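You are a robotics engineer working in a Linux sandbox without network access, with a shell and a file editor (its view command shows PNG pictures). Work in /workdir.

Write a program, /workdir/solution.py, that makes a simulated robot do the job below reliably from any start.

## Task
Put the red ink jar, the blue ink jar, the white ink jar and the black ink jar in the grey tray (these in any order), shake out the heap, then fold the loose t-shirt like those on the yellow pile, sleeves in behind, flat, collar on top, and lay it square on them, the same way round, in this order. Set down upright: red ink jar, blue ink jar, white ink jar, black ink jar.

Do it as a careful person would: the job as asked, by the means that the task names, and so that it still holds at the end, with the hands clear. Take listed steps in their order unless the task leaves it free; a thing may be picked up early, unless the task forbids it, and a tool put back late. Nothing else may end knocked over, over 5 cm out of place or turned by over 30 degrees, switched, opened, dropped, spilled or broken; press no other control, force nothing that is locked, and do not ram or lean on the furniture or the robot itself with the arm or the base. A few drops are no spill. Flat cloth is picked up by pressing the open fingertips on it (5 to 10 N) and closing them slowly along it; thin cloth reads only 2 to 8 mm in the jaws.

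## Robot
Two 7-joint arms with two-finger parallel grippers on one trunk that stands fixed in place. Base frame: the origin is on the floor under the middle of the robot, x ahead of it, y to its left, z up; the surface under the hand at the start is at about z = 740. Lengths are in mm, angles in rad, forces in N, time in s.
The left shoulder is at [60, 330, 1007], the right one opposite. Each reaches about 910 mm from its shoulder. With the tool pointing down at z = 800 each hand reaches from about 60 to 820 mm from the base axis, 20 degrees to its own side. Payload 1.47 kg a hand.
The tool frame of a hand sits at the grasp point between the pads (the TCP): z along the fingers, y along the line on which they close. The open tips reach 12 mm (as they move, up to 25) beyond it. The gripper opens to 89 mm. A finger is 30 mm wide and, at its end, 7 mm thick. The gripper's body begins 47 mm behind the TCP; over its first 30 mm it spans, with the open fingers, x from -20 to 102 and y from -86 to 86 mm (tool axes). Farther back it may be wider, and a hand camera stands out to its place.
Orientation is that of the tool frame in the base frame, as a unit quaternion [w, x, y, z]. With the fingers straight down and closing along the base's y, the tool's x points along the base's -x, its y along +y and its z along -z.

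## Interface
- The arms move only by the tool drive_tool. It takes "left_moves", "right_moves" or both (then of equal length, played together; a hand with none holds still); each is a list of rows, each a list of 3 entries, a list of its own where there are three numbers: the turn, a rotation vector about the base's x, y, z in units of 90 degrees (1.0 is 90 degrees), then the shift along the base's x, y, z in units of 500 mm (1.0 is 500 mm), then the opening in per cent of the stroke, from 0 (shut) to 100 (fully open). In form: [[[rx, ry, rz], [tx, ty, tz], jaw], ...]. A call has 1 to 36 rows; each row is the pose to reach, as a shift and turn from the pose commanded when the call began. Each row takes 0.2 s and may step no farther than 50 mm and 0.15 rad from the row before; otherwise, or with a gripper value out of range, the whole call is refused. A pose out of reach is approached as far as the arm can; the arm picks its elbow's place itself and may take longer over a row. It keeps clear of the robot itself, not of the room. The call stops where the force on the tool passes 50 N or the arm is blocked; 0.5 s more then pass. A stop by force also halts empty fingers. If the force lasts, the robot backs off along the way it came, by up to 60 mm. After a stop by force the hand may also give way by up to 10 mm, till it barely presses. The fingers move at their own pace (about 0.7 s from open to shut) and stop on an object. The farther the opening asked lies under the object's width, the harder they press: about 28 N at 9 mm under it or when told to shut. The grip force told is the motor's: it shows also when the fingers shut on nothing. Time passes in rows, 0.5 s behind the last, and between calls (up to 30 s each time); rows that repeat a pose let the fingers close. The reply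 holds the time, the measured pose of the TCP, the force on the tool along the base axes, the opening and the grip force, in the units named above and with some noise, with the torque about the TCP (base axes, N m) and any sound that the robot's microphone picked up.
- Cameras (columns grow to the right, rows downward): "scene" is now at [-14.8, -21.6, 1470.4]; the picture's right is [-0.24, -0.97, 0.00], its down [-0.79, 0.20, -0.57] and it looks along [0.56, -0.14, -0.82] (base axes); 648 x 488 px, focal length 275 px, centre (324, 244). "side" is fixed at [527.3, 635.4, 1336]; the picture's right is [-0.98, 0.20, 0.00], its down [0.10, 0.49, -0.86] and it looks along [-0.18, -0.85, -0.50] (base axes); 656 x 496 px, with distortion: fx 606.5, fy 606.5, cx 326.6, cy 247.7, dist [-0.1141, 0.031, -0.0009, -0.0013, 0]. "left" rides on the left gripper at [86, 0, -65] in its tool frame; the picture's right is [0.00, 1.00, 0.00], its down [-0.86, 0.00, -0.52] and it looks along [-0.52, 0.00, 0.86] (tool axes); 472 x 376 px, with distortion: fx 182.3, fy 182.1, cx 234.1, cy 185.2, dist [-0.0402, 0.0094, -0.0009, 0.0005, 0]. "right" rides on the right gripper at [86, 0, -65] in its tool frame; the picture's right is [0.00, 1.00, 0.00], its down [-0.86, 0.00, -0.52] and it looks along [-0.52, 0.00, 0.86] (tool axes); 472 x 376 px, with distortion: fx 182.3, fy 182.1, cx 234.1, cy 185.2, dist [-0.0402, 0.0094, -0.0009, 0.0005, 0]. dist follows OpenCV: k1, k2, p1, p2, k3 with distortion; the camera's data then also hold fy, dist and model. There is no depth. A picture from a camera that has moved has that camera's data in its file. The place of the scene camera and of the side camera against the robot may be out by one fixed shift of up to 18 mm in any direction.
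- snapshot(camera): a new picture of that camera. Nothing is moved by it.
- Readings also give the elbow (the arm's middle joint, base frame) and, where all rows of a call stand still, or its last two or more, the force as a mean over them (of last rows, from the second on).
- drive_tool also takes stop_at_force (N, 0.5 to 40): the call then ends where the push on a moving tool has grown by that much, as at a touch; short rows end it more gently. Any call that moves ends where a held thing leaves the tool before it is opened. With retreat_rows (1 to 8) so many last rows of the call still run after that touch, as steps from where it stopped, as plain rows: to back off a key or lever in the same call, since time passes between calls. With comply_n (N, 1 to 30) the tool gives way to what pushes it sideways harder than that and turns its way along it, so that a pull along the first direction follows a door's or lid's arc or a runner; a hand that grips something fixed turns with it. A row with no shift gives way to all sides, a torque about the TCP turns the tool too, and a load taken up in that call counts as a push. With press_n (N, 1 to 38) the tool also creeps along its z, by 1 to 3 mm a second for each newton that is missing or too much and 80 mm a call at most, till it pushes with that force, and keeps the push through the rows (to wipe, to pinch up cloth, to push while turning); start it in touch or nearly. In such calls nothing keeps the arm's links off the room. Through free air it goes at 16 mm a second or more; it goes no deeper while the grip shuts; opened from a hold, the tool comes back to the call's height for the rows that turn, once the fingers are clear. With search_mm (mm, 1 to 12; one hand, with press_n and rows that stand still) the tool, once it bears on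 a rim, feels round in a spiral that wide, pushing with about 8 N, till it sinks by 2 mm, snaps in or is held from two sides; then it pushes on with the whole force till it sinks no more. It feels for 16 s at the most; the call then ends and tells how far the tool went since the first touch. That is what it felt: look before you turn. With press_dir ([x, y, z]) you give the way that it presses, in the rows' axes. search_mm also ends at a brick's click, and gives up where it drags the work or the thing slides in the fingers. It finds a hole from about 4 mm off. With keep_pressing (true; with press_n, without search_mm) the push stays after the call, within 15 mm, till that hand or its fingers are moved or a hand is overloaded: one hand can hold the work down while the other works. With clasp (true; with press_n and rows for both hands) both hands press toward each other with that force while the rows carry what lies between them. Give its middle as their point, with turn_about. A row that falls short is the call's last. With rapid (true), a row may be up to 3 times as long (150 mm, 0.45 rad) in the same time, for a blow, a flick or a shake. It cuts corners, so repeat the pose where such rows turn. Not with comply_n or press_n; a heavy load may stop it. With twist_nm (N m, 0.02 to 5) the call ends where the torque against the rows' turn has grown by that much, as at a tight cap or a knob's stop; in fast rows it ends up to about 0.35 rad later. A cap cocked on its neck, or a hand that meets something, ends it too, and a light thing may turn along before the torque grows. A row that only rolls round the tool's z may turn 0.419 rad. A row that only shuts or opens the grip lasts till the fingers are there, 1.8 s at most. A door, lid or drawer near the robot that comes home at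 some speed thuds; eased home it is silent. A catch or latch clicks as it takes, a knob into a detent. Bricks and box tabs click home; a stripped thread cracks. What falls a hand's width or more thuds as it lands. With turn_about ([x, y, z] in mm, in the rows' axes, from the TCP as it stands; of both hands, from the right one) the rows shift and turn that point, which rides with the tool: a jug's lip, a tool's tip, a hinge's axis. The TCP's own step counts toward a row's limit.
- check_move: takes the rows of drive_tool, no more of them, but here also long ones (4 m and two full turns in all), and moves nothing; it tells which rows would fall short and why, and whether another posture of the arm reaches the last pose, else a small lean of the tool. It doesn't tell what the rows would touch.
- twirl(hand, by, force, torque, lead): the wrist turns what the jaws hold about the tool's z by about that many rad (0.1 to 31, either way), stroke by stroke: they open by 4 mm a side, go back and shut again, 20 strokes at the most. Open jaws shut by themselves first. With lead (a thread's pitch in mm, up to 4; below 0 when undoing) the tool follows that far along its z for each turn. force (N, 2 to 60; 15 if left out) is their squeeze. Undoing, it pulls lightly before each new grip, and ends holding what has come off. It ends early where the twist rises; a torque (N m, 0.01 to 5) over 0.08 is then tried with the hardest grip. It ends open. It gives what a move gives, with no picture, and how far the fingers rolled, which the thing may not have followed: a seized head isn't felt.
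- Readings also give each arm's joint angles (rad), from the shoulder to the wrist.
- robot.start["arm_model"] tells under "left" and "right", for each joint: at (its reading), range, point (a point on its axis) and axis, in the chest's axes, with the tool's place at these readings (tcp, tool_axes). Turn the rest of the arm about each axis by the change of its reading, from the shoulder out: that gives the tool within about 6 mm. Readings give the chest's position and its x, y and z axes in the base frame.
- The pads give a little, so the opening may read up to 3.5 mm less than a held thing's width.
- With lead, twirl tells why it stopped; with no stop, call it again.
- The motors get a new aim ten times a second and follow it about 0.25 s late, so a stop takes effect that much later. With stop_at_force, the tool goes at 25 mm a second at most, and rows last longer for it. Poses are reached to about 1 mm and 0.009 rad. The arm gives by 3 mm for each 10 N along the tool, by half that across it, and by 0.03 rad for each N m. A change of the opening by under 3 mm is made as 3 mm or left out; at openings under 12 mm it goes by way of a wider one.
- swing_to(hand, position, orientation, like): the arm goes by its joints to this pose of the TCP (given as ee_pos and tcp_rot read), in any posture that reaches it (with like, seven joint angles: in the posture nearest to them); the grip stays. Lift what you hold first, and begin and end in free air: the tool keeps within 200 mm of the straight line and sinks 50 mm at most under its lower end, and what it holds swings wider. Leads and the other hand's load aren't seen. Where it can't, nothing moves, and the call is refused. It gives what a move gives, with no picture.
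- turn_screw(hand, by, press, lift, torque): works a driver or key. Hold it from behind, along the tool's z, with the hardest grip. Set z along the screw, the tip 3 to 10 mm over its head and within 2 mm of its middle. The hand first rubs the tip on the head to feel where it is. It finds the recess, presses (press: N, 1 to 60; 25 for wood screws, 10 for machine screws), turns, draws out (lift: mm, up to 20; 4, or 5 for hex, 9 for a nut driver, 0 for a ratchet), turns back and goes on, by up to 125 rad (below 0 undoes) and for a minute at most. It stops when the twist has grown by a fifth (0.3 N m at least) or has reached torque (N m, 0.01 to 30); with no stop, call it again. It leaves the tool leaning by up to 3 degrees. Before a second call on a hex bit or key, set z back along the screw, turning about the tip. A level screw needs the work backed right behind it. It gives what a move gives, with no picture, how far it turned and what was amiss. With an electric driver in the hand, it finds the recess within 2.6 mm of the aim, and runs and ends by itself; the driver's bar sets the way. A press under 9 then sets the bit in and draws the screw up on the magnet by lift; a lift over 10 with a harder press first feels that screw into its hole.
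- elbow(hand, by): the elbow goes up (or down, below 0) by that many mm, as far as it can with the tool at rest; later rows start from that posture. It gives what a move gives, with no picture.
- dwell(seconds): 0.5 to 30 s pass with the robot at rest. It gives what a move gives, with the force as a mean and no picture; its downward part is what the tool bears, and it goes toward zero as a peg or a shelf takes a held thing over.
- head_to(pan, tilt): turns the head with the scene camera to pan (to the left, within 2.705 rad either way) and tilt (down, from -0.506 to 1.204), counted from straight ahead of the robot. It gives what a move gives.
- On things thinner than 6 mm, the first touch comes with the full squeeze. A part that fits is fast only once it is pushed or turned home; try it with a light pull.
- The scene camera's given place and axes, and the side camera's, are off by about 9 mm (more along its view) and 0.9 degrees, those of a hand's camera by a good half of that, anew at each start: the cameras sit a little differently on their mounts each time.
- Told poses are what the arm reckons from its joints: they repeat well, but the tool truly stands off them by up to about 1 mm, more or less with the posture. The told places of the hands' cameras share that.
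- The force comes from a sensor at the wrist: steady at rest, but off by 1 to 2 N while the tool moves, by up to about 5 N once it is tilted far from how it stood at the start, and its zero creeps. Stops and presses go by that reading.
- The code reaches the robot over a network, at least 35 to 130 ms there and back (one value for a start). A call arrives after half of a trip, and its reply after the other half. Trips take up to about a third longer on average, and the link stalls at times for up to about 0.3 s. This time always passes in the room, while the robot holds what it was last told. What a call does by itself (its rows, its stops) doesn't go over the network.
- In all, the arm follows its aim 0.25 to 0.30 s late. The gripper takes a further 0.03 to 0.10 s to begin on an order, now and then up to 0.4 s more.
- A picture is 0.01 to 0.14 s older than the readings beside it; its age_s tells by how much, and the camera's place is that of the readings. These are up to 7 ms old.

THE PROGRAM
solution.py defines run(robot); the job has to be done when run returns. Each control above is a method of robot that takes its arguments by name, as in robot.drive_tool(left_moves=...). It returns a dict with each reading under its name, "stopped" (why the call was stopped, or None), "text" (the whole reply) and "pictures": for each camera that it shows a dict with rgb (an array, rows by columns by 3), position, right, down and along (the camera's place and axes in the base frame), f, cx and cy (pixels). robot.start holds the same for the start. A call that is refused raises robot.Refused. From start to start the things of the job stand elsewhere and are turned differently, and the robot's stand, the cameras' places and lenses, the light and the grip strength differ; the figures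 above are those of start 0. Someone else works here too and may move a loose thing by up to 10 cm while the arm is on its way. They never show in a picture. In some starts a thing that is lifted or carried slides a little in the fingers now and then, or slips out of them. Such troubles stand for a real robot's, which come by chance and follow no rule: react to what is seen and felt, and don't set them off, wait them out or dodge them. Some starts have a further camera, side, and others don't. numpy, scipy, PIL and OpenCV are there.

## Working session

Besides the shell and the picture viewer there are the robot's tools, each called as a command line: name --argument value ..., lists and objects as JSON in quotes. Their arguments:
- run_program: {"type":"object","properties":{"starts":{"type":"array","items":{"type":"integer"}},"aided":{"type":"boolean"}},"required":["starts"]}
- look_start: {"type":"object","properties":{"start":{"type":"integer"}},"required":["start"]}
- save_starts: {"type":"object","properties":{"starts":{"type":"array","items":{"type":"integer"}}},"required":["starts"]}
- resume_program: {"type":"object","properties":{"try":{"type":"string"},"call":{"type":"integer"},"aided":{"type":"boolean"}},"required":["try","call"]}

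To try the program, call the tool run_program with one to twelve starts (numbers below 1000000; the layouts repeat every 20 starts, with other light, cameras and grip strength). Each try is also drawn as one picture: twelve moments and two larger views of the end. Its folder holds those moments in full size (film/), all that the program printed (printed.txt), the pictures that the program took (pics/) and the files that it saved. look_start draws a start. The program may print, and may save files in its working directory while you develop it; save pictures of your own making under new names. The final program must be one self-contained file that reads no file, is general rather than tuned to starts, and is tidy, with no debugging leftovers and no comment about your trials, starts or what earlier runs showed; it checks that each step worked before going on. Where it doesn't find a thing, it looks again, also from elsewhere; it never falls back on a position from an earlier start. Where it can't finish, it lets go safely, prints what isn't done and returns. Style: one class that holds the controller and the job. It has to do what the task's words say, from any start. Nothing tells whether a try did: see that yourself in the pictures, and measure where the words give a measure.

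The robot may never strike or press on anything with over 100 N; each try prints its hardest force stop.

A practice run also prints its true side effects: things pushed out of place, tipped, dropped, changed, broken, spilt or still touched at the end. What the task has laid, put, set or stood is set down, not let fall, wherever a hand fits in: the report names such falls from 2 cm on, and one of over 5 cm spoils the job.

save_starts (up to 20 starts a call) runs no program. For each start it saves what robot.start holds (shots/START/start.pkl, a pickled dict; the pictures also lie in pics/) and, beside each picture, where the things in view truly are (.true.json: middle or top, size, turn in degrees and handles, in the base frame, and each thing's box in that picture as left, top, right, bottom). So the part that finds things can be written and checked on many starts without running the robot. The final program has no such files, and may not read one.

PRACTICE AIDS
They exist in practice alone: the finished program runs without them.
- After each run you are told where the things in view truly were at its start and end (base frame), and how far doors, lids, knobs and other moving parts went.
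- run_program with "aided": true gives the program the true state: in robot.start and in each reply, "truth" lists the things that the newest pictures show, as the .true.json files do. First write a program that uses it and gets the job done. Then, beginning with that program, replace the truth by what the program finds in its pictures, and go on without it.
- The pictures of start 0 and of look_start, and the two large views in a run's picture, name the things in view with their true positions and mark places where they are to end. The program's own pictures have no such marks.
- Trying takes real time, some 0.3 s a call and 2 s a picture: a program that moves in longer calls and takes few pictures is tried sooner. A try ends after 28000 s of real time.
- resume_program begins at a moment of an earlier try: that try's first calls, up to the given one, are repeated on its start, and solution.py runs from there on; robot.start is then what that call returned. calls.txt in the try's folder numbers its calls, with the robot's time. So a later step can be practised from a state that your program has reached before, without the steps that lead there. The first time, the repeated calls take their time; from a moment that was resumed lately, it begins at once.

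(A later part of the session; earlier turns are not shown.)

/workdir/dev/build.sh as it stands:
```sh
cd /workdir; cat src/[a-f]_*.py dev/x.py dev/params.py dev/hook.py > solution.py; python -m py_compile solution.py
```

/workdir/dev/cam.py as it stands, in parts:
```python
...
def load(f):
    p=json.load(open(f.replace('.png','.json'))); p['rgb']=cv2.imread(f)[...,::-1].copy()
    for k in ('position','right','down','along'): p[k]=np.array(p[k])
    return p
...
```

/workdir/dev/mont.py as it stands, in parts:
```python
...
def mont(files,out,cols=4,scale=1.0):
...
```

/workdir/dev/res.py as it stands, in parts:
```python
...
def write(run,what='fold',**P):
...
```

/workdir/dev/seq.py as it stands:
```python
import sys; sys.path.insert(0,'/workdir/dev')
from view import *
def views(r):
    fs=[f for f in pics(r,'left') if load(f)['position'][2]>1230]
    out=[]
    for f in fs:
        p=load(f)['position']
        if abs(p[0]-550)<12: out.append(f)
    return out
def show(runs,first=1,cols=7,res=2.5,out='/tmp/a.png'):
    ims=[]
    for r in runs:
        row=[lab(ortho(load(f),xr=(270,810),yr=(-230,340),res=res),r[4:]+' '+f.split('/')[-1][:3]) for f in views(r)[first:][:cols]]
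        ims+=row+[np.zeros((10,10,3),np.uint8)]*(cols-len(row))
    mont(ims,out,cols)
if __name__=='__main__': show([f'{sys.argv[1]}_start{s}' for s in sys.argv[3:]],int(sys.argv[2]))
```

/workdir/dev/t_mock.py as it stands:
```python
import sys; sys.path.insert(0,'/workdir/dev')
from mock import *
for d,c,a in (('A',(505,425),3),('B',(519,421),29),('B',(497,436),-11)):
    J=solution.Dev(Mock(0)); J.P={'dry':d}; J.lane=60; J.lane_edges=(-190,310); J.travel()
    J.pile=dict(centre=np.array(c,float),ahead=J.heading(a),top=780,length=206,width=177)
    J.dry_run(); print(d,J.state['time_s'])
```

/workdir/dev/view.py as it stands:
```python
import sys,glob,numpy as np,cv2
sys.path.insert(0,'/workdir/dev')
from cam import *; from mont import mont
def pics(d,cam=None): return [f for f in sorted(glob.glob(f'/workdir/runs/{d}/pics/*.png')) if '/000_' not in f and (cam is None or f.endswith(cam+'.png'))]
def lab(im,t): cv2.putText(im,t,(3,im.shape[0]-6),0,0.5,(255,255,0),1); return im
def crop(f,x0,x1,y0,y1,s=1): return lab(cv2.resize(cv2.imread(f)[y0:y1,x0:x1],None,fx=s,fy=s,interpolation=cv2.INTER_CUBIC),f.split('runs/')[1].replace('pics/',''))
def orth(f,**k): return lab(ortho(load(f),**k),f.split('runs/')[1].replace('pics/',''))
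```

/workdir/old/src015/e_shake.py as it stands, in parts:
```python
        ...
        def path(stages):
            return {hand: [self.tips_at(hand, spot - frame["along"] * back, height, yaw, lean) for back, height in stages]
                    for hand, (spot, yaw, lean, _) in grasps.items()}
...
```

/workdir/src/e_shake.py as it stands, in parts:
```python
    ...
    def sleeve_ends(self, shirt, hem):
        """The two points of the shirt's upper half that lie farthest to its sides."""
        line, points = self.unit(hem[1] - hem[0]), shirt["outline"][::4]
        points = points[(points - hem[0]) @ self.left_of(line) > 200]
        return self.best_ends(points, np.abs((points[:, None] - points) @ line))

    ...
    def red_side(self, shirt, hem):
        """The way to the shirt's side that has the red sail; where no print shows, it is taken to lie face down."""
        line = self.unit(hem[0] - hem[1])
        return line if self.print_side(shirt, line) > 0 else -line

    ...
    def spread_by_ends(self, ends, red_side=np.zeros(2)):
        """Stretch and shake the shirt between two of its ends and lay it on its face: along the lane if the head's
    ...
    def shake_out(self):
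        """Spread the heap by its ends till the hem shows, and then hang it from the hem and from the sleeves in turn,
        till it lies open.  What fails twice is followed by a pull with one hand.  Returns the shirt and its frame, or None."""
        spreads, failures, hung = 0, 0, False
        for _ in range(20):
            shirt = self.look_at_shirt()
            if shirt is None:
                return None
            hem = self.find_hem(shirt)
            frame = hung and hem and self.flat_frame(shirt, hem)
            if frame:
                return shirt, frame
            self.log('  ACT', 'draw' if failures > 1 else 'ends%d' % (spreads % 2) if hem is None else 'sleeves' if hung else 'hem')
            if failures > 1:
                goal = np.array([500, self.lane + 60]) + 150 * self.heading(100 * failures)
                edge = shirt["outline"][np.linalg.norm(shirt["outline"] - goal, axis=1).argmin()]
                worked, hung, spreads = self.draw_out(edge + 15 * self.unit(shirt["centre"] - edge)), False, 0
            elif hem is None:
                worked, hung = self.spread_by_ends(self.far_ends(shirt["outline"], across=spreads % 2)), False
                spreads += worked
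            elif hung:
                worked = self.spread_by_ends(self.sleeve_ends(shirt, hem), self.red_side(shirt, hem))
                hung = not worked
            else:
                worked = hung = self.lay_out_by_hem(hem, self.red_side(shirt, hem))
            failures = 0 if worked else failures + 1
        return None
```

```bash
cd /workdir && cat dev/t_pol.py dev/ev.py dev/tab.py dev/sq2.py dev/pk.py; python dev/t_pol.py 2>&1 | tail -40 | cut -c1-220
```

```text
import sys; sys.path.insert(0,'/workdir/dev')
from hemset import *
from collections import Counter
D=pickle.load(open('/tmp/hemset.pkl','rb')); J=solution.Job(Mock(0)); J.log=lambda *a:None
import functools
seen=set(); R=[]; ims=[]
class Stop(Exception): pass
def te(grasps,turn,**k): raise Stop(grasps)
J.take_edge=te
for d in D:
    if d['f'] in seen: continue
    seen.add(d['f']); s=piece(J,d); t=open(f"/workdir/runs/{d['run']}/log.txt").read(); J.lane=d['lane']
    e=re.findall(r'\] lane \S+ (.*)',t.replace('np.float64','')+'] lane 1 x')[0]; J.lane_edges=ast.literal_eval(e) if e.startswith('((') or e.startswith('(') else (d['lane']-250,d['lane']+250)
    m=re.search(r'\[(\S+) w\d+\] AGAIN',t); first=not m or d['t']<float(m.group(1))
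    h=J.find_hem(s); H=np.array(d['truth']['own_corners'])[:2,:2]; op=d['truth']['lies_open']
    if h is None: k='none'; fe=[J.far_ends(s['outline'],a) is not None for a in (0,1)]; k+=str(fe) if not all(fe) else ''
    else:
        err=min(np.linalg.norm(H-h,axis=1).max(),np.linalg.norm(H[::-1]-h,axis=1).max()); k='hem' if err<65 else 'FALSE'
        if J.flat_frame(s,h): k+=' flat'
        else:
            try: J.lay_out_by_hem(h,J.red_side(s,h)); k+=' unreach'
            except Stop: pass
            if J.sleeve_ends(s,h) is None: k+=' nosleeves'
    R.append((first,k,round(op,1)))
    if first and (('hem' not in k and op>0.4) or 'unreach' in k or 'FALSE' in k or '[' in k or (op>.9 and 'flat' not in k)): print(d['run'],d['f'][-12:],k,op,h and np.round(h).tolist())
for k,v in sorted(Counter((a,b) for a,b,c in R).items()): print(k,v,sorted(Counter(c for a,b,c in R if (a,b)==k).items()))
"""events of a run, short"""
import sys,re,glob,ast
def ev(r,width=150):
    for l in open(f'/workdir/runs/{r}/log.txt'):
        m=re.match(r'\[(\S+) w(\d+)\] (.*)',l)
        if not m: print('   ',l.strip()[:width]); continue
        t,w,s=m.groups(); k=s.split()[0] if s.split() else ''
        if k in('DONE','AGAIN','PAT','misfit','HARD') or 'SHORT' in s and 'touch' not in s and 'stretch' not in s and 'carry_jar' not in s: print('  ',t,re.sub(r' E\[.*?\] J\[.*?\]','',s.strip())[:width])
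        elif k=='side': print('  ',t,s.replace('.0','')[:75])
        elif k=='flat': print('  ',t,'flat',re.findall(r"'half': [\d.]+|'length': [\d.]+|lies_open': [\d.]+",s))
        elif k=='hem': print('  ',t,'hem',s.split()[1]!='None',re.findall(r"lies_open': ([\d.]+)",s)) if len(sys.argv)>3 and 0 else None
if __name__=='__main__':
    for s in sys.argv[2:] or sorted(int(f.split('start')[1]) for f in glob.glob(f'/workdir/runs/{sys.argv[1]}_start*')):
        print(s); ev(f'{sys.argv[1]}_start{s}')
import sys,re,ast,glob,numpy as np
def tab(run,S):
  for s in S:
   T=open(f'/workdir/runs/{run}_start{s}/log.txt').read()
   for t in T.split('] AGAIN'):
    out=[]
    for key in ('flat','side -1','side 1','half','laid'):
        m=re.findall(r'\] '+key+r" .*?(\{'centre': \[[^\]]*\], 'corners.*?\})",t)
        if m: d=ast.literal_eval(m[-1]); b=780 if key=='laid' else 740; out.append(f"{key[-4:]} {d['centre'][2]-b:.0f}/{d['top_z']-b:.0f}")
    line=f"{s:3} "+' '.join(out)
    m=re.findall(r"\] laid .*?(\{'centre': \[[^\]]*\], 'corners.*?\})",t)
    if m:
        d=ast.literal_eval(m[-1]); p=ast.literal_eval(re.findall(r"\] pile .*?(\{'area.*?\})",T)[-1]); a=np.array(p['ahead']); R=np.array([a,[-a[1],a[0]]])
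        c=(np.array(d['corners'])[:,:2]-p['centre'])@R.T; n=(np.array(d['neck'][:2])-p['centre'])@R.T
        line+=f" | along {c[:,0].min():.0f}..{c[:,0].max():.0f} across {c[:,1].min():.0f}..{c[:,1].max():.0f} neck {n.round().tolist()} pile {p['width']:.0f}x{p['length']:.0f}"
    if len(out)>1: print(line,[x.replace(' ','/') for x in re.findall(r'misfit (.*)',t)])
if __name__=='__main__': tab(sys.argv[1],sys.argv[2:] or sorted(int(f.split('start')[1]) for f in glob.glob(f'/workdir/runs/{sys.argv[1]}_start*')))
import sys; sys.path.insert(0,'/workdir/dev')
from seq import *
import re,json
def times(r):
    ts=[float(l.split()[1]) for l in open(f'/workdir/runs/{r}/calls.txt') if 'snapshot' in l]
    fs=[f for f in sorted(glob.glob(f'/workdir/runs/{r}/pics/*.png')) if not f.split('/')[-1].startswith('000')]
    assert len(ts)==len(fs),(len(ts),len(fs)); return dict(zip(fs,ts))
def after(r,key='AGAIN'):
    t=open(f'/workdir/runs/{r}/log.txt').read(); m=re.search(r'\[(\S+) w\d+\] '+key,t); t0=float(m.group(1)) if m else 0
    T=times(r); return [f for f in views(r) if T[f]>t0]
def show2(run,S,key='AGAIN',cols=9,res=2.7,n=18):
    ims=[]
    for s in S:
        r=f'{run}_start{s}'; row=[lab(ortho(load(f),xr=(270,830),yr=(-230,350),res=res,grid=False),f'{s} {i} '+f.split('/')[-1][:3]) for i,f in enumerate(after(r,key)[:n])]
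        ims+=row+[np.zeros((10,10,3),np.uint8)]*(-len(row)%cols)
    mont(ims,'/tmp/a.png',cols)
if __name__=='__main__': show2(sys.argv[1],sys.argv[2:])
import sys; sys.path.insert(0,'/workdir/dev')
from seq import *
import re,ast
def rows(run,S,out='/tmp/a.png',res=1.25):
    ims=[]
    for s in S:
        r=f'{run}_start{s}'; v=views(r); t=open(f'/workdir/runs/{r}/log.txt').read()
        lane=float(re.findall(r'\] lane (\S+)',t)[0]); p=ast.literal_eval(re.findall(r"\] pile .*?(\{'area.*?\})",t)[-1])
        ims.append(lab(ortho(load(v[-2]),z=748,xr=(310,590),yr=(lane-125,lane+125),res=res,grid=False),str(s)))
        ims.append(ortho(load(v[-1]),z=760,xr=(550,830),yr=(lane-125,lane+125),res=res,grid=False))
        c=p['centre']; q=load(pics(r,'left')[-1]); im=ortho(q,z=797,xr=(c[0]-140,c[0]+140),yr=(c[1]-140,c[1]+140),res=res,grid=False)
        a=np.array(p['ahead']); b=np.array([-a[1],a[0]]); P=[np.array(c)+a*i*p['length']/2+b*j*p['width']/2 for i,j in((1,1),(1,-1),(-1,-1),(-1,1))]
        cv2.polylines(im,[np.int32([[(c[1]+140-y)/res,(c[0]+140-x)/res] for x,y in P])],True,(255,0,0),1); ims.append(im)
    mont(ims,out,9)
if __name__=='__main__': rows(sys.argv[1],sys.argv[2:] or sorted(int(f.split('start')[1]) for f in glob.glob(f'/workdir/runs/{sys.argv[1]}_start*')))
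012_start10 242_left.png none 0.49 None
012_start10 270_left.png hem unreach 0.84 [[692.0, 229.0], [382.0, 235.0]]
012_start10 277_left.png hem unreach 0.84 [[692.0, 229.0], [382.0, 235.0]]
012_start10 284_left.png hem unreach 0.84 [[692.0, 229.0], [382.0, 235.0]]
012_start10 325_left.png none 0.55 None
013_start22 212_left.png hem 0.94 [[750.0, -96.0], [748.0, 210.0]]
013_start25 270_left.png hem 0.94 [[750.0, -80.0], [740.0, 237.0]]
013_start25 284_left.png hem 0.92 [[751.0, -78.0], [738.0, 238.0]]
013_start31 254_left.png hem 0.94 [[748.0, -68.0], [748.0, 238.0]]
013_start36 227_left.png hem 0.94 [[751.0, -77.0], [750.0, 235.0]]
(False, 'FALSE') 9 [(0.3, 1), (0.4, 2), (0.5, 3), (0.6, 2), (0.8, 1)]
(False, 'FALSE nosleeves') 1 [(0.4, 1)]
(False, 'FALSE unreach') 5 [(0.5, 3), (0.8, 2)]
(False, 'hem') 64 [(0.4, 2), (0.5, 10), (0.6, 13), (0.7, 10), (0.8, 22), (0.9, 6), (1.0, 1)]
(False, 'hem unreach') 11 [(0.6, 2), (0.7, 8), (0.8, 1)]
(False, 'none') 91 [(0.2, 8), (0.3, 14), (0.4, 24), (0.5, 31), (0.6, 8), (0.7, 5), (0.8, 1)]
(True, 'hem') 62 [(0.4, 7), (0.5, 8), (0.6, 32), (0.7, 5), (0.8, 1), (0.9, 9)]
(True, 'hem flat') 49 [(0.9, 46), (1.0, 3)]
(True, 'hem unreach') 3 [(0.8, 3)]
(True, 'none') 43 [(0.2, 37), (0.3, 4), (0.5, 1), (0.6, 1)]
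```

```bash
cd /workdir && python - <<'E'
import sys; sys.path.insert(0,'dev')
s=open('src/e_shake.py').read()
s=s.replace("""            elif hung:
                worked = self.spread_by_ends(self.sleeve_ends(shirt, hem), self.red_side(shirt, hem))
                hung = not worked
""","""            elif hung or failures:
                worked, hung = self.spread_by_ends(self.sleeve_ends(shirt, hem), self.red_side(shirt, hem)), False
""").replace("'sleeves' if hung else 'hem'","'sleeves' if hung or failures else 'hem'")
open('src/e_shake.py','w').write(s)
open('dev/params.py','w').write("\nPARAMS = {3: {'mess': (0, 0)}, 17: {'mess': (30, 30)}, 18: {'again': {}}}\n")
E
sh dev/build.sh && timeout 500 python dev/t_mock.py 2>&1 | tail -5 | cut -c1-200
```

```text
A 164.00000000000009
B 131.00000000000006
B 130.60000000000002
```

run_program --starts '[64,67,69,71,74,79,70,76,62,63,77,78]' --aided true

```text
start 64: the program ran to its end; ended at 427 s after 251 calls; force stops 0; side effects: none; picture: runs/016_start64/film.png
truly, at the start (base frame, mm): red ink jar middle [450.0, -224.0, 774.0], turned -156.0 degrees; jar tray top [585.0, -207.0, 753.0], turned -66.0 degrees; blue ink jar middle [483.0, -297.0, 774.0], turned -116.0 degrees; white ink jar middle [385.0, -254.0, 774.0], turned -76.0 degrees; black ink jar middle [418.0, -327.0, 774.0], turned -36.0 degrees; yellow t-shirt middle [533.0, 75.0, 772.0], its own corners (two of the hem, then the upper outer ends) [[612.0, 79.0, 741.0], [540.0, 71.0, 741.0], [484.0, 173.0, 741.0], [588.0, -2.0, 741.0]], the middle of its top edge [449.0, 97.0, 745.0], 20% lying open; jar board middle [512.0, -240.0, 744.0], turned -66.0 degrees; grey tray middle [585.0, -207.0, 761.0], turned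 -66.0 degrees
truly, at the end (base frame, mm): red ink jar middle [606.0, -158.0, 778.0], turned -157.0 degrees; jar tray top [588.0, -205.0, 753.0], turned -67.0 degrees; blue ink jar middle [634.0, -220.0, 778.0], turned -117.0 degrees; white ink jar middle [542.0, -185.0, 778.0], turned -77.0 degrees; black ink jar middle [568.0, -247.0, 778.0], turned -37.0 degrees; yellow t-shirt middle [491.0, 439.0, 795.0], its own corners (two of the hem, then the upper outer ends) [[578.0, 466.0, 787.0], [552.0, 392.0, 790.0], [496.0, 381.0, 791.0], [542.0, 479.0, 796.0]], the middle of its top edge [608.0, 412.0, 779.0], 27% lying open; folded yellow t-shirt middle [492.0, 436.0, 771.0], turned -100.0 degrees; jar board middle [513.0, -234.0, 744.0], turned -68.0 degrees; folded yellow t-shirt middle [504.0, 433.0, 750.0], turned -103.0 degrees; grey tray middle [588.0, -205.0, 761.0], turned -67.0 degrees

start 67: the program ran to its end; ended at 431 s after 253 calls; force stops 0; side effects: none; picture: runs/016_start67/film.png
truly, at the start (base frame, mm): red ink jar middle [437.0, -247.0, 774.0], turned -178.0 degrees; jar tray top [569.0, -283.0, 753.0], turned -88.0 degrees; blue ink jar middle [440.0, -327.0, 774.0], turned -138.0 degrees; white ink jar middle [365.0, -249.0, 774.0], turned -98.0 degrees; black ink jar middle [368.0, -329.0, 774.0], turned -58.0 degrees; yellow t-shirt middle [533.0, 75.0, 772.0], its own corners (two of the hem, then the upper outer ends) [[612.0, 80.0, 741.0], [540.0, 71.0, 741.0], [484.0, 173.0, 741.0], [588.0, -2.0, 741.0]], the middle of its top edge [449.0, 97.0, 745.0], 20% lying open; jar board middle [489.0, -285.0, 744.0], turned -88.0 degrees; grey tray middle [569.0, -283.0, 761.0], turned -88.0 degrees
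truly, at the end (base frame, mm): red ink jar middle [599.0, -252.0, 778.0], turned -180.0 degrees; jar tray top [569.0, -283.0, 753.0], turned -88.0 degrees; blue ink jar middle [606.0, -321.0, 778.0], turned -139.0 degrees; white ink jar middle [533.0, -251.0, 778.0], turned -94.0 degrees; black ink jar middle [534.0, -319.0, 778.0], turned -58.0 degrees; yellow t-shirt middle [481.0, 429.0, 797.0], its own corners (two of the hem, then the upper outer ends) [[557.0, 496.0, 787.0], [569.0, 430.0, 796.0], [519.0, 389.0, 791.0], [401.0, 483.0, 791.0]], the middle of its top edge [589.0, 459.0, 783.0], 27% lying open; folded yellow t-shirt middle [491.0, 432.0, 771.0], turned -73.0 degrees; jar board middle [489.0, -285.0, 744.0], turned -88.0 degrees; grey tray middle [569.0, -283.0, 761.0], turned -88.0 degrees; folded yellow t-shirt middle [500.0, 443.0, 750.0], turned -76.0 degrees

start 69: the program ran to its end; ended at 430 s after 271 calls; force stops 1, the hardest at 50 N; side effects: none; picture: runs/016_start69/film.png
truly, at the start (base frame, mm): red ink jar middle [395.0, -291.0, 774.0], turned -174.0 degrees; jar tray top [528.0, -317.0, 753.0], turned -84.0 degrees; blue ink jar middle [403.0, -370.0, 774.0], turned -134.0 degrees; white ink jar middle [323.0, -298.0, 774.0], turned -94.0 degrees; black ink jar middle [332.0, -378.0, 774.0], turned -54.0 degrees; yellow t-shirt middle [483.0, 25.0, 772.0], its own corners (two of the hem, then the upper outer ends) [[562.0, 30.0, 741.0], [490.0, 21.0, 741.0], [434.0, 123.0, 741.0], [538.0, -52.0, 741.0]], the middle of its top edge [399.0, 47.0, 745.0], 20% lying open; jar board middle [449.0, -326.0, 744.0], turned -84.0 degrees; grey tray middle [528.0, -317.0, 761.0], turned -84.0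 degrees
truly, at the end (base frame, mm): red ink jar middle [562.0, -283.0, 778.0], turned -174.0 degrees; jar tray top [529.0, -317.0, 753.0], turned -84.0 degrees; blue ink jar middle [568.0, -351.0, 778.0], turned -134.0 degrees; white ink jar middle [492.0, -289.0, 778.0], turned -102.0 degrees; black ink jar middle [499.0, -364.0, 778.0], turned -54.0 degrees; yellow t-shirt middle [440.0, 376.0, 796.0], its own corners (two of the hem, then the upper outer ends) [[516.0, 403.0, 791.0], [511.0, 344.0, 788.0], [462.0, 327.0, 798.0], [459.0, 406.0, 795.0]], the middle of its top edge [556.0, 385.0, 783.0], 28% lying open; folded yellow t-shirt middle [443.0, 375.0, 771.0], turned -87.0 degrees; folded yellow t-shirt middle [455.0, 382.0, 750.0], turned -89.0 degrees; grey tray middle [529.0, -317.0, 761.0], turned -84.0 degrees; jar board middle [449.0, -326.0, 744.0], turned -84.0 degrees; striped hand towel middle [773.0, 463.0, 757.0], its own corners [[722.0, 362.0, 743.0], [702.0, 505.0, 741.0], [814.0, 498.0, 791.0], [842.0, 423.0, 741.0]], 36% lying open

start 71: the program ran to its end; ended at 416 s after 253 calls; force stops 0; side effects: none; picture: runs/016_start71/film.png
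truly, at the start (base frame, mm): red ink jar middle [442.0, -227.0, 774.0], turned -176.0 degrees; jar tray top [574.0, -258.0, 753.0], turned -86.0 degrees; blue ink jar middle [447.0, -306.0, 774.0], turned -136.0 degrees; white ink jar middle [370.0, -231.0, 774.0], turned -96.0 degrees; black ink jar middle [375.0, -311.0, 774.0], turned -56.0 degrees; yellow t-shirt middle [533.0, 75.0, 772.0], its own corners (two of the hem, then the upper outer ends) [[612.0, 79.0, 741.0], [540.0, 71.0, 741.0], [484.0, 173.0, 741.0], [588.0, -2.0, 741.0]], the middle of its top edge [449.0, 97.0, 745.0], 20% lying open; jar board middle [495.0, -263.0, 744.0], turned -86.0 degrees; grey tray middle [574.0, -258.0, 761.0], turned -86.0 degrees
truly, at the end (base frame, mm): red ink jar middle [608.0, -221.0, 778.0], turned -176.0 degrees; jar tray top [575.0, -258.0, 753.0], turned -86.0 degrees; blue ink jar middle [613.0, -294.0, 778.0], turned -136.0 degrees; white ink jar middle [538.0, -229.0, 778.0], turned -97.0 degrees; black ink jar middle [542.0, -294.0, 778.0], turned -57.0 degrees; yellow t-shirt middle [487.0, 437.0, 797.0], its own corners (two of the hem, then the upper outer ends) [[573.0, 466.0, 784.0], [550.0, 401.0, 791.0], [488.0, 386.0, 801.0], [496.0, 478.0, 791.0]], the middle of its top edge [596.0, 431.0, 783.0], 27% lying open; folded yellow t-shirt middle [490.0, 437.0, 771.0], turned -94.0 degrees; jar board middle [495.0, -263.0, 744.0], turned -86.0 degrees; grey tray middle [575.0, -258.0, 761.0], turned -86.0 degrees; folded yellow t-shirt middle [500.0, 436.0, 750.0], turned -96.0 degrees

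start 74: the program ran to its end; ended at 501 s after 295 calls; force stops 0; side effects: none; picture: runs/016_start74/film.png
truly, at the start (base frame, mm): red ink jar middle [446.0, -252.0, 774.0], turned -178.0 degrees; jar tray top [578.0, -288.0, 753.0], turned -88.0 degrees; blue ink jar middle [449.0, -332.0, 774.0], turned -138.0 degrees; white ink jar middle [374.0, -254.0, 774.0], turned -98.0 degrees; black ink jar middle [377.0, -334.0, 774.0], turned -58.0 degrees; yellow t-shirt middle [533.0, 75.0, 772.0], its own corners (two of the hem, then the upper outer ends) [[612.0, 79.0, 741.0], [540.0, 71.0, 741.0], [484.0, 173.0, 741.0], [588.0, -2.0, 741.0]], the middle of its top edge [449.0, 97.0, 745.0], 20% lying open; jar board middle [498.0, -290.0, 744.0], turned -88.0 degrees; grey tray middle [578.0, -288.0, 761.0], turned -88.0 degrees
truly, at the end (base frame, mm): red ink jar middle [612.0, -249.0, 778.0], turned -178.0 degrees; jar tray top [578.0, -288.0, 753.0], turned -88.0 degrees; blue ink jar middle [618.0, -324.0, 778.0], turned -138.0 degrees; white ink jar middle [543.0, -256.0, 778.0], turned -98.0 degrees; black ink jar middle [543.0, -322.0, 778.0], turned -58.0 degrees; yellow t-shirt middle [487.0, 413.0, 797.0], its own corners (two of the hem, then the upper outer ends) [[567.0, 467.0, 790.0], [563.0, 398.0, 788.0], [511.0, 419.0, 802.0], [422.0, 489.0, 790.0]], the middle of its top edge [600.0, 451.0, 783.0], 28% lying open; folded yellow t-shirt middle [496.0, 413.0, 771.0], turned -79.0 degrees; jar board middle [498.0, -290.0, 744.0], turned -88.0 degrees; folded yellow t-shirt middle [507.0, 425.0, 750.0], turned -81.0 degrees; grey tray middle [578.0, -288.0, 761.0], turned -88.0 degrees

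start 79: the program ran to its end; ended at 503 s after 300 calls; force stops 0; side effects: none; picture: runs/016_start79/film.png
truly, at the start (base frame, mm): red ink jar middle [449.0, -207.0, 774.0], turned -174.0 degrees; jar tray top [582.0, -233.0, 753.0], turned -84.0 degrees; blue ink jar middle [457.0, -287.0, 774.0], turned -134.0 degrees; white ink jar middle [377.0, -215.0, 774.0], turned -94.0 degrees; black ink jar middle [386.0, -294.0, 774.0], turned -54.0 degrees; yellow t-shirt middle [533.0, 75.0, 772.0], its own corners (two of the hem, then the upper outer ends) [[612.0, 79.0, 741.0], [540.0, 71.0, 741.0], [484.0, 173.0, 741.0], [588.0, -2.0, 741.0]], the middle of its top edge [449.0, 97.0, 745.0], 20% lying open; jar board middle [503.0, -241.0, 744.0], turned -84.0 degrees; grey tray middle [582.0, -233.0, 761.0], turned -84.0 degrees
truly, at the end (base frame, mm): red ink jar middle [614.0, -198.0, 778.0], turned -174.0 degrees; jar tray top [582.0, -233.0, 753.0], turned -84.0 degrees; blue ink jar middle [624.0, -271.0, 778.0], turned -134.0 degrees; white ink jar middle [546.0, -207.0, 778.0], turned -94.0 degrees; black ink jar middle [553.0, -277.0, 778.0], turned -54.0 degrees; yellow t-shirt middle [485.0, 413.0, 798.0], its own corners (two of the hem, then the upper outer ends) [[579.0, 437.0, 787.0], [552.0, 379.0, 784.0], [488.0, 386.0, 798.0], [412.0, 503.0, 787.0]], the middle of its top edge [596.0, 399.0, 783.0], 26% lying open; folded yellow t-shirt middle [492.0, 410.0, 771.0], turned -95.0 degrees; jar board middle [503.0, -241.0, 744.0], turned -84.0 degrees; folded yellow t-shirt middle [503.0, 408.0, 750.0], turned -98.0 degrees; grey tray middle [582.0, -233.0, 761.0], turned -84.0 degrees

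start 70: the program ran to its end; ended at 403 s after 243 calls; force stops 0; side effects: none; picture: runs/016_start70/film.png
truly, at the start (base frame, mm): red ink jar middle [446.0, -243.0, 774.0], turned -169.0 degrees; jar tray top [581.0, -257.0, 753.0], turned -79.0 degrees; blue ink jar middle [461.0, -321.0, 774.0], turned -129.0 degrees; white ink jar middle [375.0, -257.0, 774.0], turned -89.0 degrees; black ink jar middle [391.0, -335.0, 774.0], turned -49.0 degrees; yellow t-shirt middle [539.0, 93.0, 772.0], its own corners (two of the hem, then the upper outer ends) [[460.0, 89.0, 741.0], [532.0, 97.0, 741.0], [588.0, -5.0, 741.0], [484.0, 170.0, 741.0]], the middle of its top edge [623.0, 71.0, 745.0], 21% lying open; jar board middle [503.0, -273.0, 744.0], turned -79.0 degrees; grey tray middle [581.0, -257.0, 761.0], turned -79.0 degrees
truly, at the end (base frame, mm): red ink jar middle [607.0, -212.0, 778.0], turned -168.0 degrees; jar tray top [581.0, -257.0, 753.0], turned -79.0 degrees; blue ink jar middle [622.0, -282.0, 778.0], turned -129.0 degrees; white ink jar middle [539.0, -231.0, 778.0], turned -89.0 degrees; black ink jar middle [553.0, -295.0, 778.0], turned -49.0 degrees; yellow t-shirt middle [511.0, 418.0, 795.0], its own corners (two of the hem, then the upper outer ends) [[573.0, 462.0, 787.0], [565.0, 382.0, 783.0], [575.0, 390.0, 785.0], [532.0, 468.0, 793.0]], the middle of its top edge [628.0, 442.0, 769.0], 29% lying open; folded yellow t-shirt middle [511.0, 417.0, 771.0], turned -82.0 degrees; jar board middle [503.0, -273.0, 744.0], turned -79.0 degrees; folded yellow t-shirt middle [523.0, 427.0, 750.0], turned -85.0 degrees; grey tray middle [581.0, -257.0, 761.0], turned -79.0 degrees

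start 76: the program ran to its end; ended at 392 s after 239 calls; force stops 0; side effects: none; picture: runs/016_start76/film.png
truly, at the start (base frame, mm): red ink jar middle [450.0, -195.0, 774.0], turned -177.0 degrees; jar tray top [582.0, -228.0, 753.0], turned -87.0 degrees; blue ink jar middle [454.0, -275.0, 774.0], turned -137.0 degrees; white ink jar middle [378.0, -199.0, 774.0], turned -97.0 degrees; black ink jar middle [382.0, -279.0, 774.0], turned -57.0 degrees; yellow t-shirt middle [539.0, 93.0, 772.0], its own corners (two of the hem, then the upper outer ends) [[460.0, 89.0, 741.0], [532.0, 97.0, 741.0], [588.0, -5.0, 741.0], [484.0, 170.0, 741.0]], the middle of its top edge [623.0, 71.0, 745.0], 21% lying open; jar board middle [502.0, -232.0, 744.0], turned -87.0 degrees; grey tray middle [582.0, -228.0, 761.0], turned -87.0 degrees; folded yellow t-shirt middle [498.0, 410.0, 771.0], turned -82.0 degrees; folded yellow t-shirt middle [510.0, 421.0, 750.0], turned -84.0 degrees
truly, at the end (base frame, mm): red ink jar middle [615.0, -194.0, 778.0], turned -177.0 degrees; jar tray top [582.0, -228.0, 753.0], turned -87.0 degrees; blue ink jar middle [621.0, -265.0, 778.0], turned -137.0 degrees; white ink jar middle [545.0, -197.0, 778.0], turned -97.0 degrees; black ink jar middle [551.0, -269.0, 778.0], turned -52.0 degrees; yellow t-shirt middle [491.0, 409.0, 797.0], its own corners (two of the hem, then the upper outer ends) [[577.0, 452.0, 787.0], [562.0, 397.0, 790.0], [500.0, 386.0, 796.0], [476.0, 436.0, 796.0]], the middle of its top edge [606.0, 430.0, 783.0], 27% lying open; folded yellow t-shirt middle [498.0, 410.0, 771.0], turned -82.0 degrees; jar board middle [502.0, -232.0, 744.0], turned -87.0 degrees;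 folded yellow t-shirt middle [510.0, 421.0, 750.0], turned -85.0 degrees; grey tray middle [582.0, -228.0, 761.0], turned -87.0 degrees

start 62: the program ran to its end; ended at 372 s after 229 calls; force stops 0; side effects: none; picture: runs/016_start62/film.png
truly, at the start (base frame, mm): red ink jar middle [446.0, -232.0, 774.0], turned -178.0 degrees; jar tray top [577.0, -268.0, 753.0], turned -88.0 degrees; blue ink jar middle [448.0, -312.0, 774.0], turned -138.0 degrees; white ink jar middle [374.0, -234.0, 774.0], turned -98.0 degrees; black ink jar middle [376.0, -314.0, 774.0], turned -58.0 degrees; yellow t-shirt middle [539.0, 93.0, 772.0], its own corners (two of the hem, then the upper outer ends) [[460.0, 89.0, 741.0], [532.0, 97.0, 741.0], [588.0, -5.0, 741.0], [484.0, 170.0, 741.0]], the middle of its top edge [623.0, 71.0, 745.0], 21% lying open; jar board middle [497.0, -270.0, 744.0], turned -88.0 degrees; grey tray middle [577.0, -268.0, 761.0], turned -88.0 degrees
truly, at the end (base frame, mm): red ink jar middle [612.0, -232.0, 778.0], turned -179.0 degrees; jar tray top [577.0, -268.0, 753.0], turned -88.0 degrees; blue ink jar middle [612.0, -302.0, 778.0], turned -139.0 degrees; white ink jar middle [541.0, -235.0, 778.0], turned -98.0 degrees; black ink jar middle [542.0, -304.0, 778.0], turned -59.0 degrees; yellow t-shirt middle [512.0, 403.0, 800.0], its own corners (two of the hem, then the upper outer ends) [[574.0, 444.0, 783.0], [566.0, 374.0, 785.0], [517.0, 393.0, 806.0], [530.0, 455.0, 796.0]], the middle of its top edge [611.0, 403.0, 783.0], 26% lying open; folded yellow t-shirt middle [511.0, 402.0, 771.0], turned -92.0 degrees; jar board middle [497.0, -270.0, 744.0], turned -88.0 degrees; folded yellow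 t-shirt middle [521.0, 403.0, 750.0], turned -95.0 degrees; grey tray middle [577.0, -268.0, 761.0], turned -88.0 degrees

start 63: the program ran to its end; ended at 430 s after 266 calls; force stops 0; side effects: none; picture: runs/016_start63/film.png
truly, at the start (base frame, mm): red ink jar middle [442.0, -215.0, 774.0], turned 174.0 degrees; jar tray top [568.0, -267.0, 753.0], turned -96.0 degrees; blue ink jar middle [434.0, -294.0, 774.0], turned -146.0 degrees; white ink jar middle [371.0, -207.0, 774.0], turned -106.0 degrees; black ink jar middle [363.0, -287.0, 774.0], turned -66.0 degrees; yellow t-shirt middle [539.0, 93.0, 772.0], its own corners (two of the hem, then the upper outer ends) [[460.0, 89.0, 741.0], [532.0, 97.0, 741.0], [588.0, -5.0, 741.0], [484.0, 170.0, 741.0]], the middle of its top edge [623.0, 71.0, 745.0], 21% lying open; jar board middle [488.0, -259.0, 744.0], turned -96.0 degrees; grey tray middle [568.0, -267.0, 761.0], turned -96.0 degrees
truly, at the end (base frame, mm): red ink jar middle [605.0, -236.0, 778.0], turned 174.0 degrees; jar tray top [568.0, -267.0, 753.0], turned -96.0 degrees; blue ink jar middle [600.0, -304.0, 778.0], turned -146.0 degrees; white ink jar middle [535.0, -231.0, 778.0], turned -106.0 degrees; black ink jar middle [530.0, -298.0, 778.0], turned -66.0 degrees; yellow t-shirt middle [486.0, 423.0, 798.0], its own corners (two of the hem, then the upper outer ends) [[556.0, 472.0, 791.0], [554.0, 422.0, 785.0], [506.0, 389.0, 797.0], [461.0, 474.0, 790.0]], the middle of its top edge [593.0, 446.0, 783.0], 27% lying open; folded yellow t-shirt middle [486.0, 421.0, 771.0], turned -78.0 degrees; jar board middle [488.0, -259.0, 744.0], turned -96.0 degrees; grey tray middle [568.0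, -267.0, 761.0], turned -96.0 degrees; folded yellow t-shirt middle [497.0, 434.0, 750.0], turned -81.0 degrees

start 77: the program ran to its end; ended at 379 s after 244 calls; force stops 0; side effects: none; picture: runs/016_start77/film.png
truly, at the start (base frame, mm): red ink jar middle [447.0, -234.0, 774.0], turned -180.0 degrees; jar tray top [577.0, -273.0, 753.0], turned -90.0 degrees; blue ink jar middle [448.0, -314.0, 774.0], turned -140.0 degrees; white ink jar middle [375.0, -235.0, 774.0], turned -100.0 degrees; black ink jar middle [376.0, -315.0, 774.0], turned -60.0 degrees; yellow t-shirt middle [539.0, 93.0, 772.0], its own corners (two of the hem, then the upper outer ends) [[460.0, 89.0, 741.0], [532.0, 97.0, 741.0], [588.0, -5.0, 741.0], [484.0, 170.0, 741.0]], the middle of its top edge [623.0, 71.0, 745.0], 21% lying open; jar board middle [497.0, -274.0, 744.0], turned -90.0 degrees; grey tray middle [577.0, -273.0, 761.0], turned -90.0 degrees
truly, at the end (base frame, mm): red ink jar middle [613.0, -234.0, 778.0], turned -179.0 degrees; jar tray top [577.0, -273.0, 753.0], turned -90.0 degrees; blue ink jar middle [615.0, -306.0, 778.0], turned -140.0 degrees; white ink jar middle [542.0, -239.0, 778.0], turned -100.0 degrees; black ink jar middle [545.0, -305.0, 778.0], turned -59.0 degrees; yellow t-shirt middle [503.0, 437.0, 796.0], its own corners (two of the hem, then the upper outer ends) [[591.0, 479.0, 789.0], [566.0, 396.0, 791.0], [519.0, 397.0, 790.0], [527.0, 483.0, 800.0]], the middle of its top edge [616.0, 431.0, 783.0], 29% lying open; folded yellow t-shirt middle [504.0, 434.0, 771.0], turned -90.0 degrees; jar board middle [497.0, -274.0, 744.0], turned -90.0 degrees; grey tray middle [577.0, -273.0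, 761.0], turned -90.0 degrees; folded yellow t-shirt middle [514.0, 437.0, 750.0], turned -92.0 degrees

start 78: the program ran to its end; ended at 871 s after 473 calls; force stops 1, the hardest at 50 N; side effects: none; picture: runs/016_start78/film.png
truly, at the start (base frame, mm): red ink jar middle [429.0, -246.0, 774.0], turned 179.0 degrees; jar tray top [558.0, -289.0, 753.0], turned -91.0 degrees; blue ink jar middle [427.0, -326.0, 774.0], turned -141.0 degrees; white ink jar middle [357.0, -244.0, 774.0], turned -101.0 degrees; black ink jar middle [355.0, -324.0, 774.0], turned -61.0 degrees; yellow t-shirt middle [539.0, 93.0, 772.0], its own corners (two of the hem, then the upper outer ends) [[460.0, 89.0, 741.0], [532.0, 97.0, 741.0], [588.0, -5.0, 741.0], [484.0, 170.0, 741.0]], the middle of its top edge [623.0, 71.0, 745.0], 21% lying open; jar board middle [478.0, -287.0, 744.0], turned -91.0 degrees; grey tray middle [558.0, -289.0, 761.0], turned -91.0 degrees
truly, at the end (base frame, mm): red ink jar middle [644.0, -284.0, 778.0], turned 166.0 degrees; jar tray top [610.0, -306.0, 753.0], turned -103.0 degrees; blue ink jar middle [633.0, -352.0, 778.0], turned -152.0 degrees; white ink jar middle [582.0, -266.0, 778.0], turned -111.0 degrees; black ink jar middle [563.0, -337.0, 778.0], turned -73.0 degrees; yellow t-shirt middle [504.0, 407.0, 799.0], its own corners (two of the hem, then the upper outer ends) [[586.0, 426.0, 787.0], [558.0, 373.0, 789.0], [521.0, 348.0, 799.0], [482.0, 464.0, 807.0]], the middle of its top edge [611.0, 395.0, 783.0], 25% lying open; folded yellow t-shirt middle [503.0, 405.0, 771.0], turned -101.0 degrees; jar board middle [478.0, -287.0, 744.0], turned -91.0 degrees; folded yellow t-shirt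 middle [513.0, 403.0, 750.0], turned -103.0 degrees; grey tray middle [610.0, -306.0, 761.0], turned -103.0 degrees
```

```bash
cd /workdir && python dev/tab.py 016; for s in 64 67 69 71 74 79 70 76 62 63 77 78; do echo "$s: $(grep -ho 'ACT [a-z0-9]*\|facing [-0-9.]* [0-9]*\|AGAIN\|DONE [A-Za-z]*\|HARD [0-9]*' runs/016_start$s/log.txt | sed 's/ACT //;s/facing /f/' | tr '\n' ',')"; done; python dev/ev.py 016 | grep -i "short" | cut -c1-220; python dev/pk.py 016
```

```text
 62 flat 5/29 e -1 6/43 de 1 8/42 half 16/53 laid 20/51 | along -94..110 across -88..101 neck [100.0, 4.0] pile 176x212 ['7/178/213/2', '8/184/204/1']
 63 flat 5/29 e -1 6/37 de 1 8/40 half 16/47 laid 18/45 | along -94..113 across -88..78 neck [111.0, -0.0] pile 177x212 ['9/175/208/-3', '6/184/215/-3']
 64 flat 5/28 e -1 6/35 de 1 8/41 half 13/39 laid 15/36 | along -100..115 across -79..90 neck [116.0, -4.0] pile 176x211 ['4/170/218/4', '7/173/219/4']
 67 flat 5/31 e -1 6/31 de 1 7/34 half 14/39 laid 17/43 | along -94..103 across -93..91 neck [102.0, -4.0] pile 177x210 ['4/178/211/2', '6/188/208/1']
 69 flat 5/33 e -1 7/35 de 1 8/38 half 14/36 laid 16/40 | along -98..116 across -90..90 neck [114.0, -0.0] pile 177x212 ['4/176/220/2', '5/180/226/4']
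 70 flat 5/32 e -1 6/36 de 1 8/38 half 14/42 laid 15/33 | along -103..125 across -82..91 neck [119.0, 8.0] pile 176x211 ['6/173/229/17', '3/185/228/14']
 71 flat 5/29 e -1 7/39 de 1 8/36 half 14/35 laid 17/39 | along -100..110 across -87..92 neck [107.0, -3.0] pile 176x210 ['6/175/214/1', '8/184/212/-3']
 74 flat 6/38 e -1 7/44 de 1 8/39 half 14/43 laid 17/38 | along -102..118 across -86..87 neck [110.0, 15.0] pile 178x212 ['5/187/226/5', '5/194/224/5']
 76 flat 5/36 e -1 6/35 de 1 8/38 half 14/40 laid 17/39 | along -101..105 across -93..87 neck [110.0, 3.0] pile 177x211 ['4/177/214/1', '9/182/211/5']
 77 flat 5/35 e -1 6/30 de 1 8/40 half 14/38 laid 16/38 | along -101..110 across -90..107 neck [112.0, -5.0] pile 177x212 ['2/181/218/2', '8/192/220/-5']
 78 flat 5/35 e -1 6/39 de 1 8/38 half 14/40 laid 17/41 | along -102..112 across -88..89 neck [113.0, -5.0] pile 176x211 ['3/178/219/4', '4/182/222/2']
 78 flat 5/29 e -1 6/34 de 1 8/34 half 15/47 laid 19/43 | along -89..120 across -87..87 neck [108.0, 8.0] pile 176x211 ['4/175/200/-2', '4/174/210/-3']
 79 flat 5/31 e -1 7/32 de 1 8/35 half 15/46 laid 18/44 | along -100..110 across -84..86 neck [104.0, -2.0] pile 176x212 ['4/182/211/-7', '6/186/210/-8']
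64: ends0,f-1.0 198,hem,sleeves,f373.97405048884053 170,hem,DONE True,
67: ends0,f-1.0 199,ends1,f1.0 142,ends0,f1.0 212,hem,DONE True,
69: ends0,f-1.0 196,hem,sleeves,f358.29194444311776 169,hem,DONE True,
71: ends0,f-1.0 194,ends1,f1.0 150,ends0,f1.0 194,hem,DONE True,
74: ends0,f-1.0 201,ends1,f1.0 144,ends0,f0.0 217,ends1,f0.0 133,ends0,f0.0 214,ends1,f1.0 204,hem,DONE True,
79: ends0,ends0,f0.0 114,ends1,f1.0 153,ends0,f0.0 162,ends1,f0.0 148,hem,sleeves,f351.6028357385076 187,hem,DONE True,
70: ends0,f1.0 200,hem,DONE True,
76: ends0,f1.0 195,hem,DONE True,
62: ends0,f1.0 196,hem,DONE True,
63: AGAIN,ends0,f1.0 117,ends1,f0.0 160,ends0,f1.0 194,hem,DONE True,
77: AGAIN,ends0,f1.0 194,hem,DONE True,
78: ends0,f1.0 199,hem,DONE True,AGAIN,ends0,f1.0 192,ends1,f-1.0 176,ends0,f0.0 208,ends1,f0.0 193,hem,ends0,f0.0 204,hem,sleeves,f356.62834392337487 165,hem,sleeves,f384.02499727178173 171,hem,sleeves,f385.6328811348885 171,hem,DONE True,
   201.5 pinch<tidy_shirt SHORT | L [576, 119, 781, 180, 1, 0] F[-2.3, 2.3, 18.8] o8.8 g28.2 want [571, 121, 768, 180, 0, 0]  time_s: 201.5 left_ee_pos: [575.6
   203.1 let_go<pinch SHORT | L [571, 121, 834, 180, 0, 0] F[0.2, 0.0, 0.0] o29.2 g0.0 want [576, 119, 847, 180, 1, 0]  time_s: 203.1 left_ee_pos: [571.2, 120.
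   407.9 travel<look_from SHORT | L [470, 341, 999, 180, 0, 0] F[0.1, 0.0, -0.1] o88.4 g0.1 want [470, 340, 999, 180, 0, 0] | R [478, 142, 768, 260, 6, 72] F[0
```

View /tmp/a.png

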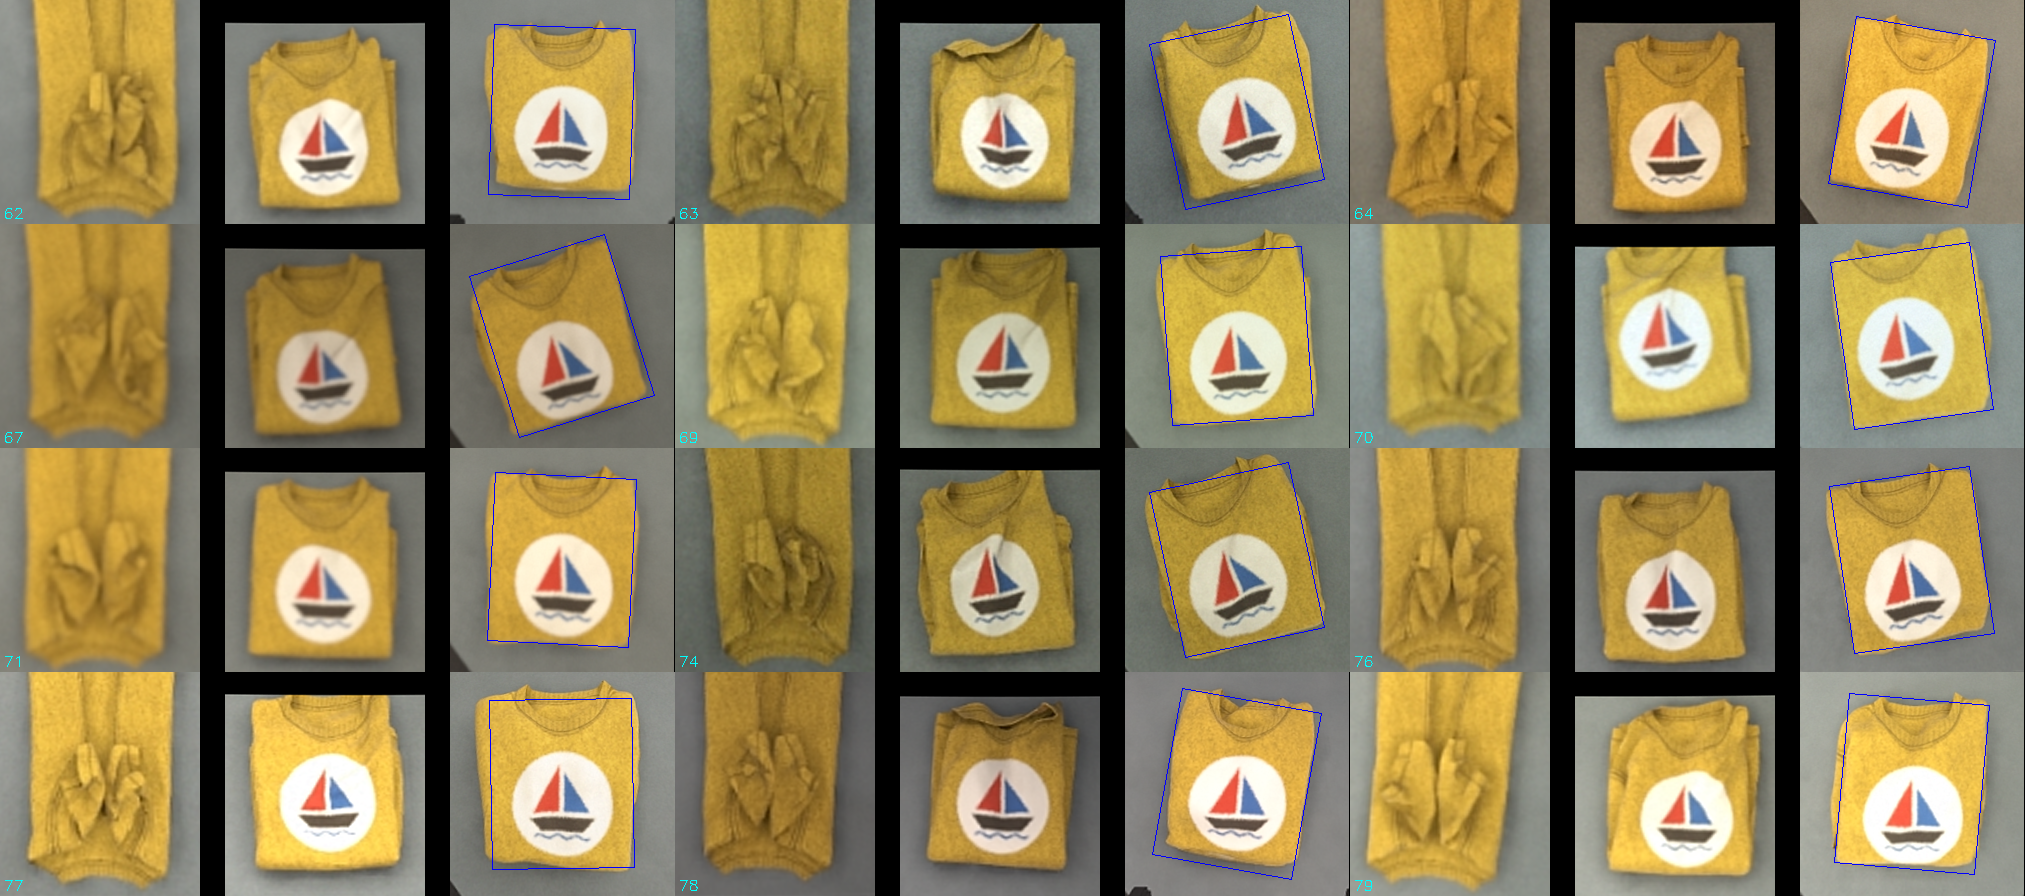

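```bash
cd /workdir && cat > dev/sv.py <<'E'
import sys; sys.path.insert(0,'/workdir/dev')
from seq import *
run=sys.argv[1]
ims=[]
for s in sys.argv[2:] or sorted(int(f.split('start')[1]) for f in glob.glob(f'/workdir/runs/{run}_start*')):
    f=pics(f'{run}_start{s}','right')[-1]; im=np.array(load(f)['rgb'])
    ims.append(lab(cv2.resize(im[40:190,110:360],None,fx=2,fy=2,interpolation=cv2.INTER_CUBIC),str(s)))
mont(ims,'/tmp/b.png',4)
E
python dev/sv.py 016; python dev/sq2.py 016 64 67 69 71 74 79; cat dev/seq.py | head -30
```

```text
import sys; sys.path.insert(0,'/workdir/dev')
from view import *
def views(r):
    fs=[f for f in pics(r,'left') if load(f)['position'][2]>1230]
    out=[]
    for f in fs:
        p=load(f)['position']
        if abs(p[0]-550)<12: out.append(f)
    return out
def show(runs,first=1,cols=7,res=2.5,out='/tmp/a.png'):
    ims=[]
    for r in runs:
        row=[lab(ortho(load(f),xr=(270,810),yr=(-230,340),res=res),r[4:]+' '+f.split('/')[-1][:3]) for f in views(r)[first:][:cols]]
        ims+=row+[np.zeros((10,10,3),np.uint8)]*(cols-len(row))
    mont(ims,out,cols)
if __name__=='__main__': show([f'{sys.argv[1]}_start{s}' for s in sys.argv[3:]],int(sys.argv[2]))
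```

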